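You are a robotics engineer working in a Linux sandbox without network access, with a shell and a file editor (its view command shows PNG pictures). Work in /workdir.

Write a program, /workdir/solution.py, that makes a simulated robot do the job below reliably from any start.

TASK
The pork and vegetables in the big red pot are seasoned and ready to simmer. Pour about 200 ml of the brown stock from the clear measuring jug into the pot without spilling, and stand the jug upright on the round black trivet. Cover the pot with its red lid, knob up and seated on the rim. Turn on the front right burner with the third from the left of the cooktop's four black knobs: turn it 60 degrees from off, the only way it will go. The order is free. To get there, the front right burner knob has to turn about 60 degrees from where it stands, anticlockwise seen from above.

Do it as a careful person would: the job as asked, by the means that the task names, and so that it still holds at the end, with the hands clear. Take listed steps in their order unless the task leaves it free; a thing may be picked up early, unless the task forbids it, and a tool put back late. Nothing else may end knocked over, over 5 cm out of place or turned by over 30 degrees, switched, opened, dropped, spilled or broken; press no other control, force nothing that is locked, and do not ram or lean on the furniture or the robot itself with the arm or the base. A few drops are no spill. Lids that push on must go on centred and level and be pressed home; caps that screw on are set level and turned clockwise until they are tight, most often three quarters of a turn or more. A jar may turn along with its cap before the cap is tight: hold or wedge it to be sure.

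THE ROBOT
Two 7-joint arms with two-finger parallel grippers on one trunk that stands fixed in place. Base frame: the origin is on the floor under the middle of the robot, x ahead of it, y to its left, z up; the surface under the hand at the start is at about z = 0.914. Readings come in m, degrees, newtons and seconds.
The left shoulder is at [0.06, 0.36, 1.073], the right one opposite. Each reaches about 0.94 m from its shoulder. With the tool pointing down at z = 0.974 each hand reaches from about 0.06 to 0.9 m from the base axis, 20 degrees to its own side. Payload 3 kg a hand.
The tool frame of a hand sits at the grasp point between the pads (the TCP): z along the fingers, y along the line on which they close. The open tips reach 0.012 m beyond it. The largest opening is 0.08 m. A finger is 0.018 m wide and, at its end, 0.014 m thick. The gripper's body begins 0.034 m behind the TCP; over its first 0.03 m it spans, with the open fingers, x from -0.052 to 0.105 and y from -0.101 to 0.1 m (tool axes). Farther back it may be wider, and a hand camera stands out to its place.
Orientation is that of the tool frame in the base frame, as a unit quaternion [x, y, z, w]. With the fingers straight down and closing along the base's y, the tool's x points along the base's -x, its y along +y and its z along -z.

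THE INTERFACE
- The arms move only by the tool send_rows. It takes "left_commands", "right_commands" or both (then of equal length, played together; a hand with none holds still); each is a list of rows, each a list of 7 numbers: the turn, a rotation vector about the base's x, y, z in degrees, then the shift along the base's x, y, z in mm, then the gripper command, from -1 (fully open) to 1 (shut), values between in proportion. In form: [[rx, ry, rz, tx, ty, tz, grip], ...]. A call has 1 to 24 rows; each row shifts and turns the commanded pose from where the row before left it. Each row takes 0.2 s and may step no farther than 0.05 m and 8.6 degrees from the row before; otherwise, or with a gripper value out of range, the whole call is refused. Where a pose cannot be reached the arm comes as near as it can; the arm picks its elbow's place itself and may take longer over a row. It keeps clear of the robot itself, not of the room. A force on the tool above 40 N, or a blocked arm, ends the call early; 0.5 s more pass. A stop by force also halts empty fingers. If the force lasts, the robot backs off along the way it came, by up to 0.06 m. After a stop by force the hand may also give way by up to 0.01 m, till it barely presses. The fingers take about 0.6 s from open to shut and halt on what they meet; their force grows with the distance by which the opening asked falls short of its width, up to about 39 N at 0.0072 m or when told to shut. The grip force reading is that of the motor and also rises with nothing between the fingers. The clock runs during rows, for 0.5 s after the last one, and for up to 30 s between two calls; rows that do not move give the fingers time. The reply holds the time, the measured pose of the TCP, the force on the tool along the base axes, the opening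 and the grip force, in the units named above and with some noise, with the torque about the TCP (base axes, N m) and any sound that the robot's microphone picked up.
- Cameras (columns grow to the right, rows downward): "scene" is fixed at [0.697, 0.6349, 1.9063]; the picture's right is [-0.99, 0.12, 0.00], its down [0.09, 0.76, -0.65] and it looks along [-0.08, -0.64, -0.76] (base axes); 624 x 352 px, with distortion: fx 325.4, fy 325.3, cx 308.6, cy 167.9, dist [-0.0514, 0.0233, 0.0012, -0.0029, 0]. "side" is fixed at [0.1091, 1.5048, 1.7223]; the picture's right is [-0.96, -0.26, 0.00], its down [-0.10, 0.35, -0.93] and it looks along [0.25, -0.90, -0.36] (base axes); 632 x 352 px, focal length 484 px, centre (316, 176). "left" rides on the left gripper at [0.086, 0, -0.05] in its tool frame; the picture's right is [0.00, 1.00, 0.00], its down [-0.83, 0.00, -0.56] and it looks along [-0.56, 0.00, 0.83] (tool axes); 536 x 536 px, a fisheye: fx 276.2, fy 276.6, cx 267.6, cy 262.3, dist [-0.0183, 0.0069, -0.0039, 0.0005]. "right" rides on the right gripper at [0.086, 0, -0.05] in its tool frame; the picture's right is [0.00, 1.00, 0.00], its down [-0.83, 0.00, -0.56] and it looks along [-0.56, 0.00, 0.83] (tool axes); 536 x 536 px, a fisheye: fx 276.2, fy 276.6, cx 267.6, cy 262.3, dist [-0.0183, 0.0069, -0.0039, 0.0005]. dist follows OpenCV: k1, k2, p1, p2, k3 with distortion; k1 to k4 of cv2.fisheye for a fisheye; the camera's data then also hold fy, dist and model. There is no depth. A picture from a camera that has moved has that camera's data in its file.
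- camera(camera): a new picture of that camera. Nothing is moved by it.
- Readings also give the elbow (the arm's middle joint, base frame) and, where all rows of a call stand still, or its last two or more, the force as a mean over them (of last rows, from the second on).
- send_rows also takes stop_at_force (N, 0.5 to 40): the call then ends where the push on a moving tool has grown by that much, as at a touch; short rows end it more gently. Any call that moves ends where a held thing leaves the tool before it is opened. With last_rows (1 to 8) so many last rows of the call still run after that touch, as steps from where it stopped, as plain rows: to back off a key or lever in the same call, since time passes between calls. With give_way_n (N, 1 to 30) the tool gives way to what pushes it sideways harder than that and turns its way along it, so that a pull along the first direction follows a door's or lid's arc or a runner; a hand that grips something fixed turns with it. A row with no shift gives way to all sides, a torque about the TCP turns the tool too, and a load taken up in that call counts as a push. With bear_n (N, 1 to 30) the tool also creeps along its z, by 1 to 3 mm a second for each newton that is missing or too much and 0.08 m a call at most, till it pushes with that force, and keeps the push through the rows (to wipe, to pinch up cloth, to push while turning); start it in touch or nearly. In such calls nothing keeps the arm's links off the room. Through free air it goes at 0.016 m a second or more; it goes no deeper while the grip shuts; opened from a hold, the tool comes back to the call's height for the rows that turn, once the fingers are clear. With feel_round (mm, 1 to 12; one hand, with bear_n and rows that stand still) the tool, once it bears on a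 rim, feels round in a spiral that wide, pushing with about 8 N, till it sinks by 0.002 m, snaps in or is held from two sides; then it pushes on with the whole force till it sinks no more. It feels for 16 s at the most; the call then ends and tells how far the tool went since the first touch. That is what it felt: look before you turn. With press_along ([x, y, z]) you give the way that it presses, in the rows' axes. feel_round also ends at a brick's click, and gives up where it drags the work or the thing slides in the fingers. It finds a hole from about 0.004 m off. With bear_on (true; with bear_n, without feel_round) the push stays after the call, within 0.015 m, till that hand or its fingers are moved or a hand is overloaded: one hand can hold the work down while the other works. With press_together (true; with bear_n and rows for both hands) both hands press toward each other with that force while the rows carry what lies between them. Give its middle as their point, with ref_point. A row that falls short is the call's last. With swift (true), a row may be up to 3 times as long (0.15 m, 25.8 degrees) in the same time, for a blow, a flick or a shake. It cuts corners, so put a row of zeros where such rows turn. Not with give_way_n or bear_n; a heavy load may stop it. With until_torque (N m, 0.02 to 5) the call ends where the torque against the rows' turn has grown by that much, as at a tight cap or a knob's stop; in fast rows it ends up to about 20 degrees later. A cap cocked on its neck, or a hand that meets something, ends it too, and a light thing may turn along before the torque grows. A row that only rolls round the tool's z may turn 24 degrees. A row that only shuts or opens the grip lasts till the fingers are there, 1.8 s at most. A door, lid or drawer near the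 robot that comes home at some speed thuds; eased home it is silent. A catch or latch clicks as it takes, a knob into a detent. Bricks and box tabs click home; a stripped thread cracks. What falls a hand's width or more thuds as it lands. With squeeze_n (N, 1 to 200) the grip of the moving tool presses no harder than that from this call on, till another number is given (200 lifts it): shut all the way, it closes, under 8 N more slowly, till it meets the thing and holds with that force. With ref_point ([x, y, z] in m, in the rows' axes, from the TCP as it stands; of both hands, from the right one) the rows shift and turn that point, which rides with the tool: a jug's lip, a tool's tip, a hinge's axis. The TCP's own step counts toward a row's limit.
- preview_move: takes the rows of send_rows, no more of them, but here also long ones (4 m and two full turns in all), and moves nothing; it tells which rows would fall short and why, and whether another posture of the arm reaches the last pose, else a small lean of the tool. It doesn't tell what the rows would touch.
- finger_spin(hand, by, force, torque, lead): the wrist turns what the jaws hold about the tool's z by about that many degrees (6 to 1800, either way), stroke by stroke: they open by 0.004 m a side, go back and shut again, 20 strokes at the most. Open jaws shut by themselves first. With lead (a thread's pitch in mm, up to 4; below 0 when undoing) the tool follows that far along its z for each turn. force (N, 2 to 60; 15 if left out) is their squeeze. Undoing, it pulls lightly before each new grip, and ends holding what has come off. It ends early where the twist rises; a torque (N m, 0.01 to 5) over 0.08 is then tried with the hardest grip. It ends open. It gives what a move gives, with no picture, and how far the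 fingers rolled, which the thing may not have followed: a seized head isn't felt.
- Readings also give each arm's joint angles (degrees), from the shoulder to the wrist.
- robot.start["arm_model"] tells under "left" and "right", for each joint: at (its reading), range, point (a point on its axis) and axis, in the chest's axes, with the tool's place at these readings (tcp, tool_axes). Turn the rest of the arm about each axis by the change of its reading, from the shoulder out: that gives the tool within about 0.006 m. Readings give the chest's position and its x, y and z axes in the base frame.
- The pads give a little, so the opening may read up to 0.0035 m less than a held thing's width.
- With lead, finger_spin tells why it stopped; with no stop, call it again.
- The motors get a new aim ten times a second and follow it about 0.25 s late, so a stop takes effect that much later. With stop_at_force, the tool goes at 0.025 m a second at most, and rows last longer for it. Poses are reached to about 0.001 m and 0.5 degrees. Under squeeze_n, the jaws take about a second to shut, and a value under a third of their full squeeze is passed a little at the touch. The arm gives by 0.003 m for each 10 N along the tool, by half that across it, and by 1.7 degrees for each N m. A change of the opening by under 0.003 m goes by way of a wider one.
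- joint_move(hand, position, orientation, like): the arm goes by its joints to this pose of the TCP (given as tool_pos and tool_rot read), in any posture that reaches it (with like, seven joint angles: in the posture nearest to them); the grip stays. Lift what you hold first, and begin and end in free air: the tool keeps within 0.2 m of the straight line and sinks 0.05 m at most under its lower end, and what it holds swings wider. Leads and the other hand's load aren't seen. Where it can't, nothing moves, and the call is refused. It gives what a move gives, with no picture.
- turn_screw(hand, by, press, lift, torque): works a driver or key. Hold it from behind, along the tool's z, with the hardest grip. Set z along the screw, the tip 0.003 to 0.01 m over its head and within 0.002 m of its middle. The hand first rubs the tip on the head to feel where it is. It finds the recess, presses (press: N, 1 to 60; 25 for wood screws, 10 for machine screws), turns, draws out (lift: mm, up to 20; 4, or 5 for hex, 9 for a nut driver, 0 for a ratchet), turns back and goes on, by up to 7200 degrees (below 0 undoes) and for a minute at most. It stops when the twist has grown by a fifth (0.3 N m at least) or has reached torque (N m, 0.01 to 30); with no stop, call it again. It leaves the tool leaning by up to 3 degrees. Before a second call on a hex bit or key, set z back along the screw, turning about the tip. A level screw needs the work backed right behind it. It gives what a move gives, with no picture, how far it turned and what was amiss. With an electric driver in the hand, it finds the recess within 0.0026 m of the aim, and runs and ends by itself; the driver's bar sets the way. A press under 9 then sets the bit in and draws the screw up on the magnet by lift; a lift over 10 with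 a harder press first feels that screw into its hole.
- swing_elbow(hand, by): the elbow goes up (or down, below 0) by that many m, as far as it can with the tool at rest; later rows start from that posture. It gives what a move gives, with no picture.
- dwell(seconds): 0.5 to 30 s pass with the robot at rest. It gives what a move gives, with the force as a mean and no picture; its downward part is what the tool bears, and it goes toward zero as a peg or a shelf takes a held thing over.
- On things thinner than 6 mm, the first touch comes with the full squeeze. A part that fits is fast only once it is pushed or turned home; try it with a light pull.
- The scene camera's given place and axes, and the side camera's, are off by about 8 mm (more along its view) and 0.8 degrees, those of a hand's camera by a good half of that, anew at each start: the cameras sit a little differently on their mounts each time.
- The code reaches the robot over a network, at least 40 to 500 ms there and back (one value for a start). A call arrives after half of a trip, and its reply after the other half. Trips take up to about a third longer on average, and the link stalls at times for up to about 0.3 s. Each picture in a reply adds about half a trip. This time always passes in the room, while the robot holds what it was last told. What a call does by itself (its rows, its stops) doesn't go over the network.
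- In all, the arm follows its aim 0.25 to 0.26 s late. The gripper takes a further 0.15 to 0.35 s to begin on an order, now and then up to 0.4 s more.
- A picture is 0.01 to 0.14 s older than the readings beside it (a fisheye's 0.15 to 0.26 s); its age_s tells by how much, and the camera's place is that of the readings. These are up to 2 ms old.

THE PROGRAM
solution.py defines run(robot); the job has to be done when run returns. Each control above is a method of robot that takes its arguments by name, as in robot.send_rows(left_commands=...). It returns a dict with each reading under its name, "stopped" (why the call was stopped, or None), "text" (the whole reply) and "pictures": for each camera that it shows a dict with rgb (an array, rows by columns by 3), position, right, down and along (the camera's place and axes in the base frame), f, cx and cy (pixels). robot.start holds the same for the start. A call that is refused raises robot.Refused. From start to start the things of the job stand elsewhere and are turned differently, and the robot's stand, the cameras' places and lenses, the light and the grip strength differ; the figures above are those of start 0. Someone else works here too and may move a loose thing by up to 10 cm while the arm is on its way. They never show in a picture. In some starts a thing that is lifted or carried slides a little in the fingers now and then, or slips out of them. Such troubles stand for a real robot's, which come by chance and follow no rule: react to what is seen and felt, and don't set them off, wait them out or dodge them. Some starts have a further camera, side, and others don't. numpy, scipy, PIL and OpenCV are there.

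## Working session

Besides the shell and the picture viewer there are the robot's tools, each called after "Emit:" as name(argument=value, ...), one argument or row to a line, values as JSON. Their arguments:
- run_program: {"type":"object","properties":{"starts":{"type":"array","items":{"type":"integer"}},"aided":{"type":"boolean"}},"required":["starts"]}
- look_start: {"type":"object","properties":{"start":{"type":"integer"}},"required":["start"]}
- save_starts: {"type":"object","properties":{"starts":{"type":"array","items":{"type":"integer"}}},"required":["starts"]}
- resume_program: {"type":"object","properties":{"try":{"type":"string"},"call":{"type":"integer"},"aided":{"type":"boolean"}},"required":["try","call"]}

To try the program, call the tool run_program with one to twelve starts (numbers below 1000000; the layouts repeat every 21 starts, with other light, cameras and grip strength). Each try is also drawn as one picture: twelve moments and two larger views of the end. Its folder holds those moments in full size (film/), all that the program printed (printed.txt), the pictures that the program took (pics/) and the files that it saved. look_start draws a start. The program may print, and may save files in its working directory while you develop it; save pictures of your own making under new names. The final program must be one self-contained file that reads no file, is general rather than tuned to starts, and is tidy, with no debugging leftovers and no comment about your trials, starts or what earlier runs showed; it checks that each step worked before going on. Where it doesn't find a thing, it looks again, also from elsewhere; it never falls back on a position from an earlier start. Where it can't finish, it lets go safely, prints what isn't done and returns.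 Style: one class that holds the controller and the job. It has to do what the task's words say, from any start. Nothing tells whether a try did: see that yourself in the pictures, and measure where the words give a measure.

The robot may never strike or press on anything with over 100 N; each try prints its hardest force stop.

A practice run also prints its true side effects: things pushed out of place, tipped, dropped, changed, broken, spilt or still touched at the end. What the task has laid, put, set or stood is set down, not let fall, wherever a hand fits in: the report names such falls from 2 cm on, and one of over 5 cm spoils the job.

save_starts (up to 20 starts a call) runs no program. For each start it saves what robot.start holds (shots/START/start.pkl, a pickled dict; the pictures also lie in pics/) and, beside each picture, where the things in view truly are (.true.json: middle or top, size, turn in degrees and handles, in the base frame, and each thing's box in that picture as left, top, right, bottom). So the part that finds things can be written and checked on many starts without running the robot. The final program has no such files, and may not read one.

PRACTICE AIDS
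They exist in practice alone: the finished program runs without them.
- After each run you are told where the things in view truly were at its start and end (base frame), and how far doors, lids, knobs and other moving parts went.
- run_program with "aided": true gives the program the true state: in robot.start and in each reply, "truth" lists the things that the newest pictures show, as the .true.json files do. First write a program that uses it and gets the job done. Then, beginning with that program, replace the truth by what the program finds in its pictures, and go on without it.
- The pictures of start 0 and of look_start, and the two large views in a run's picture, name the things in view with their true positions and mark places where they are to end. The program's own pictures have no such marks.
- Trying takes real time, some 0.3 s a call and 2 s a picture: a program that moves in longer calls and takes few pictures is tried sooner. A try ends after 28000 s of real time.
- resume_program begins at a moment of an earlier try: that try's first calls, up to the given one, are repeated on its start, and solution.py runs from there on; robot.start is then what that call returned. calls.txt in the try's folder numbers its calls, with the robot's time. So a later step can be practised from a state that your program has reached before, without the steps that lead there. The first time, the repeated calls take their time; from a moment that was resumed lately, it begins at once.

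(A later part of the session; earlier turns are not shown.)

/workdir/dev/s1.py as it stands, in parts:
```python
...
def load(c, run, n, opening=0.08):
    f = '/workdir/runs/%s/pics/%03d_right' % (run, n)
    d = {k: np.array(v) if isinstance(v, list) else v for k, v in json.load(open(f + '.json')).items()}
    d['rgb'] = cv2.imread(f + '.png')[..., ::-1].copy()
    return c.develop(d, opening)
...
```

View /workdir/runs/032_start715/film.png

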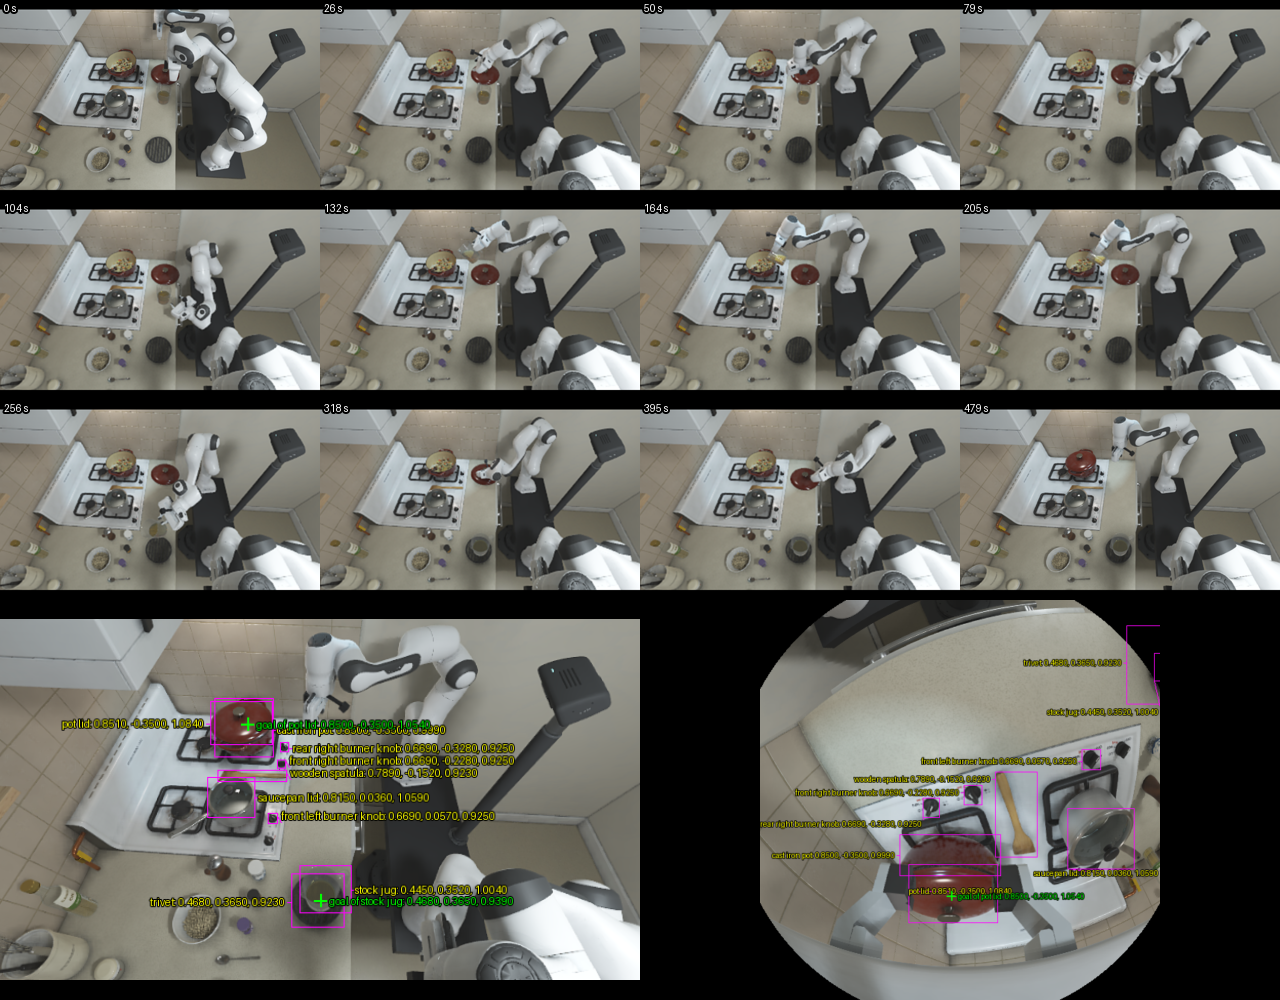

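```bash
cd /workdir; sed -n 158,256p runs/032_start715/calls.txt | awk '{printf "%s %s %s; ", $1,$2,substr($4,1,4)}'; echo; python3 - <<'EOF'
import cv2, glob, json, numpy as np
fs = sorted(glob.glob('/workdir/runs/032_start715/pics/*_right.png'))
fs = fs[-20:]
for f in fs: print(f.split('/')[-1][:3], json.load(open(f[:-4] + '.json'))['position'])
ims = [cv2.putText(cv2.resize(cv2.imread(f), (320, 320)), f.split('/')[-1][:3], (5, 20), 0, 0.7, (0, 255, 255), 2) for f in fs]
cv2.imwrite('/workdir/dev/m715.png', np.vstack([np.hstack(ims[i:i+5]) for i in (0, 5, 10, 15)]))
EOF
```

```text
158 279.8 send; 159 282.3 send; 160 283.7 send; 161 285.3 send; 162 286.9 send; 163 288.5 send; 164 290.6 join; 165 292.6 join; 166 294.0 dwel; 167 294.3 came; 168 295.7 send; 169 297.5 join; 170 299.1 join; 171 300.8 join; 172 303.1 join; 173 304.6 join; 174 305.9 dwel; 175 306.2 came; 176 310.5 join; 177 311.7 dwel; 178 312.1 came; 179 315.9 send; 180 318.2 send; 181 319.9 send; 182 321.5 dwel; 183 324.3 send; 184 325.6 dwel; 185 327.0 send; 186 328.6 send; 187 330.6 send; 188 332.3 join; 189 333.6 dwel; 190 333.9 came; 191 335.8 join; 192 337.1 dwel; 193 337.4 came; 194 340.3 join; 195 342.3 join; 196 343.6 dwel; 197 343.8 came; 198 347.6 send; 199 349.4 send; 200 351.1 send; 201 352.8 dwel; 202 355.5 send; 203 356.9 dwel; 204 358.3 send; 205 359.9 send; 206 361.9 send; 207 363.4 join; 208 364.8 dwel; 209 365.1 came; 210 367.1 join; 211 368.4 dwel; 212 368.7 came; 213 371.6 join; 214 373.6 join; 215 374.8 dwel; 216 375.1 came; 217 378.9 send; 218 380.7 send; 219 382.3 send; 220 383.9 dwel; 221 386.8 send; 222 388.1 dwel; 223 389.5 send; 224 391.1 send; 225 392.6 send; 226 394.0 join; 227 395.3 dwel; 228 395.7 came; 229 397.8 join; 230 399.1 dwel; 231 399.5 came; 232 402.4 join; 233 404.3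 join; 234 405.6 dwel; 235 405.9 came; 236 409.6 send; 237 412.0 send; 238 413.6 send; 239 415.2 dwel; 240 417.9 send; 241 419.4 join; 242 423.5 send; 243 424.8 dwel; 244 425.1 came; 245 427.1 join; 246 430.1 send; 247 431.4 dwel; 248 431.6 came; 249 434.0 send; 250 436.6 send; 251 439.2 send; 252 441.4 send; 253 442.7 dwel; 254 443.0 came; 255 444.8 send; 256 448.2 join; 
103 [0.6864, -0.3232, 1.3283]
171 [0.4804, 0.1945, 1.362]
183 [0.4657, 0.2569, 1.2623]
201 [0.4691, 0.3659, 1.2624]
210 [0.4528, -0.3393, 1.2442]
213 [0.44, -0.3112, 1.1191]
226 [0.4316, -0.1839, 1.2943]
230 [0.4511, -0.3102, 1.325]
234 [0.4403, -0.2924, 1.1191]
247 [0.4143, -0.1539, 1.2948]
250 [0.4538, -0.293, 1.3241]
255 [0.4407, -0.2765, 1.1187]
268 [0.392, -0.1242, 1.2942]
271 [0.4554, -0.2728, 1.3244]
275 [0.435, -0.2573, 1.1187]
285 [0.644, -0.3086, 1.2665]
289 [0.7697, -0.3348, 1.2399]
296 [0.7959, -0.3369, 1.2542]
302 [0.6354, -0.1928, 1.1247]
314 [0.6357, -0.1926, 1.1238]
```

View /workdir/dev/m715.png

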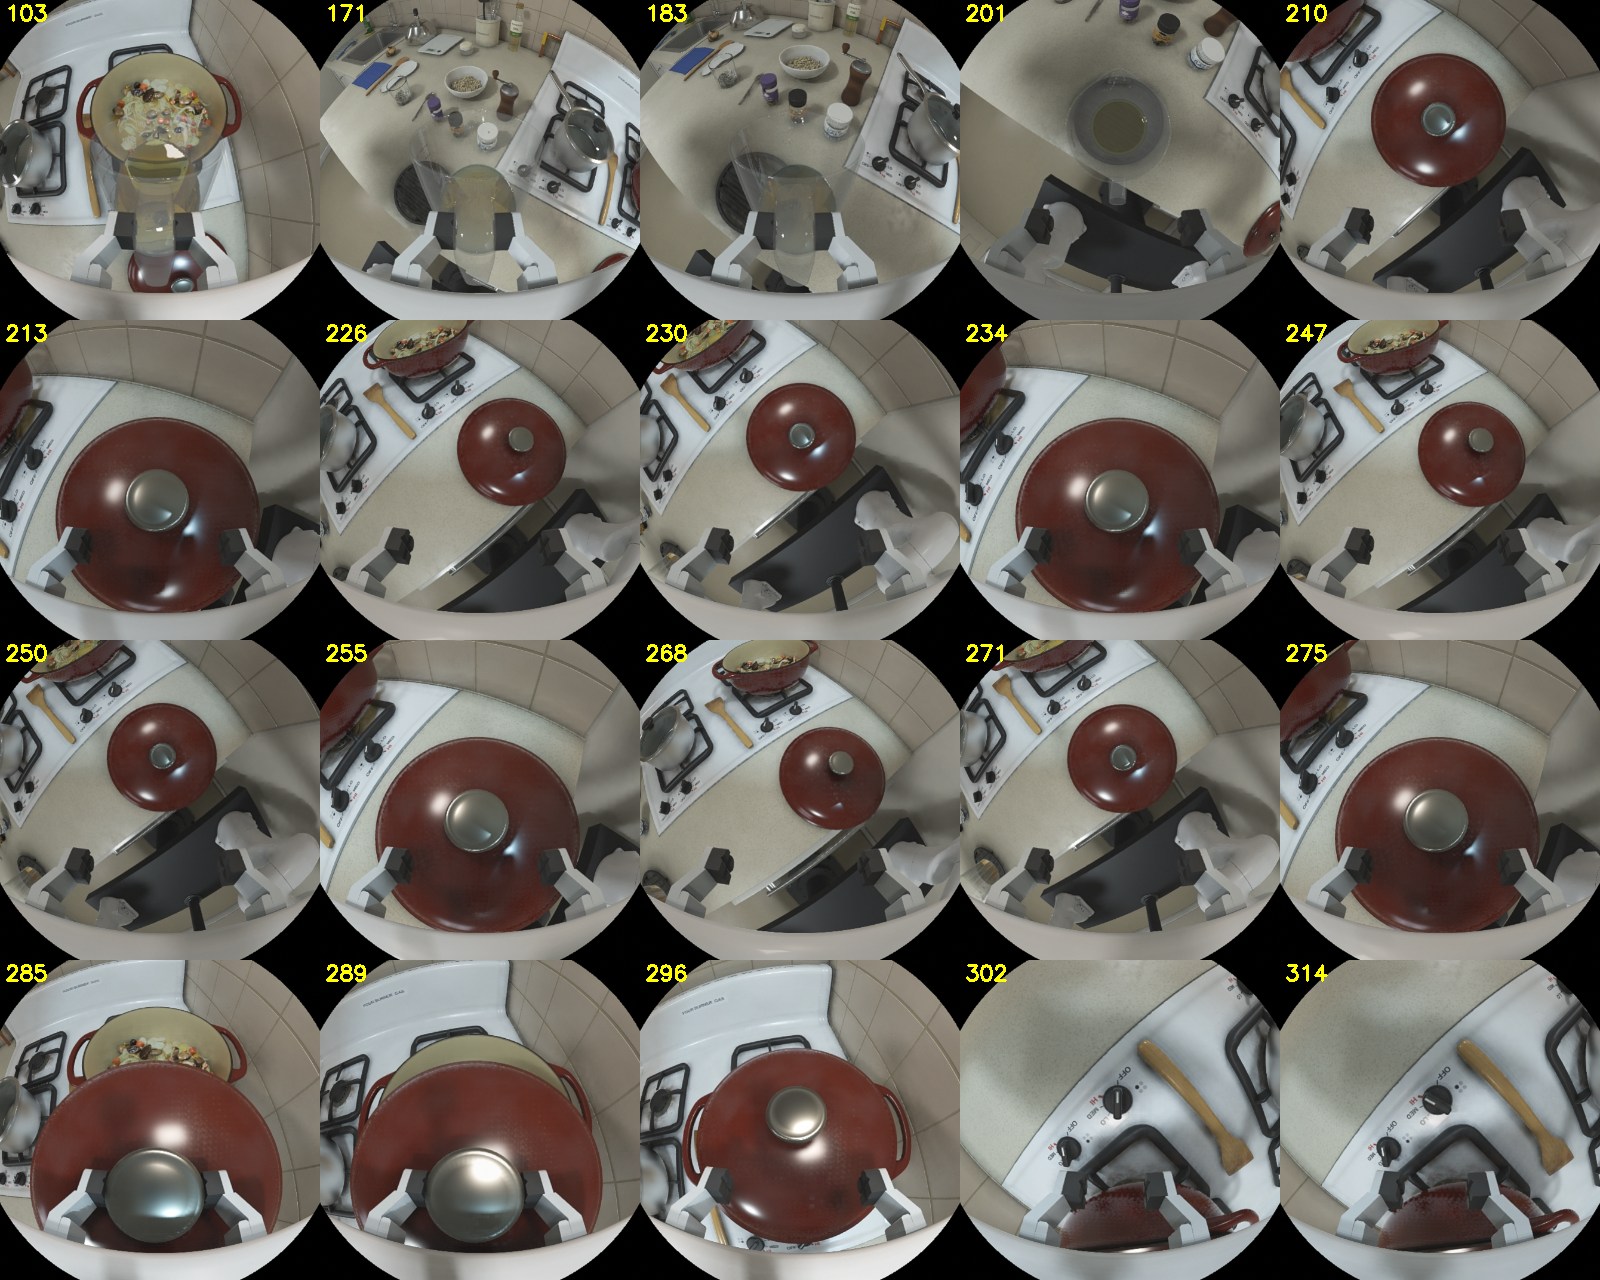

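```bash
cd /workdir && cmp solution.py runs/032_start722/solution.py && echo "solution.py is the file of the last batch"; python3 -m py_compile solution.py && wc -l solution.py; grep -nE "^import|^from|^class|^def run|print\(" solution.py
```

```text
solution.py is the file of the last batch
1096 solution.py
6:import collections
7:import itertools
9:import cv2
10:import numpy as np
11:from scipy.optimize import least_squares
12:from scipy.spatial.transform import Rotation
118:class Cook:
851:        print('Poured %.0f ml.' % poured)
1073:                print('Trouble: %s.' % trouble)
1092:        print('Not done: %s.' % ', '.join(undone) if undone else 'The job is done.')
1095:def run(robot):
```

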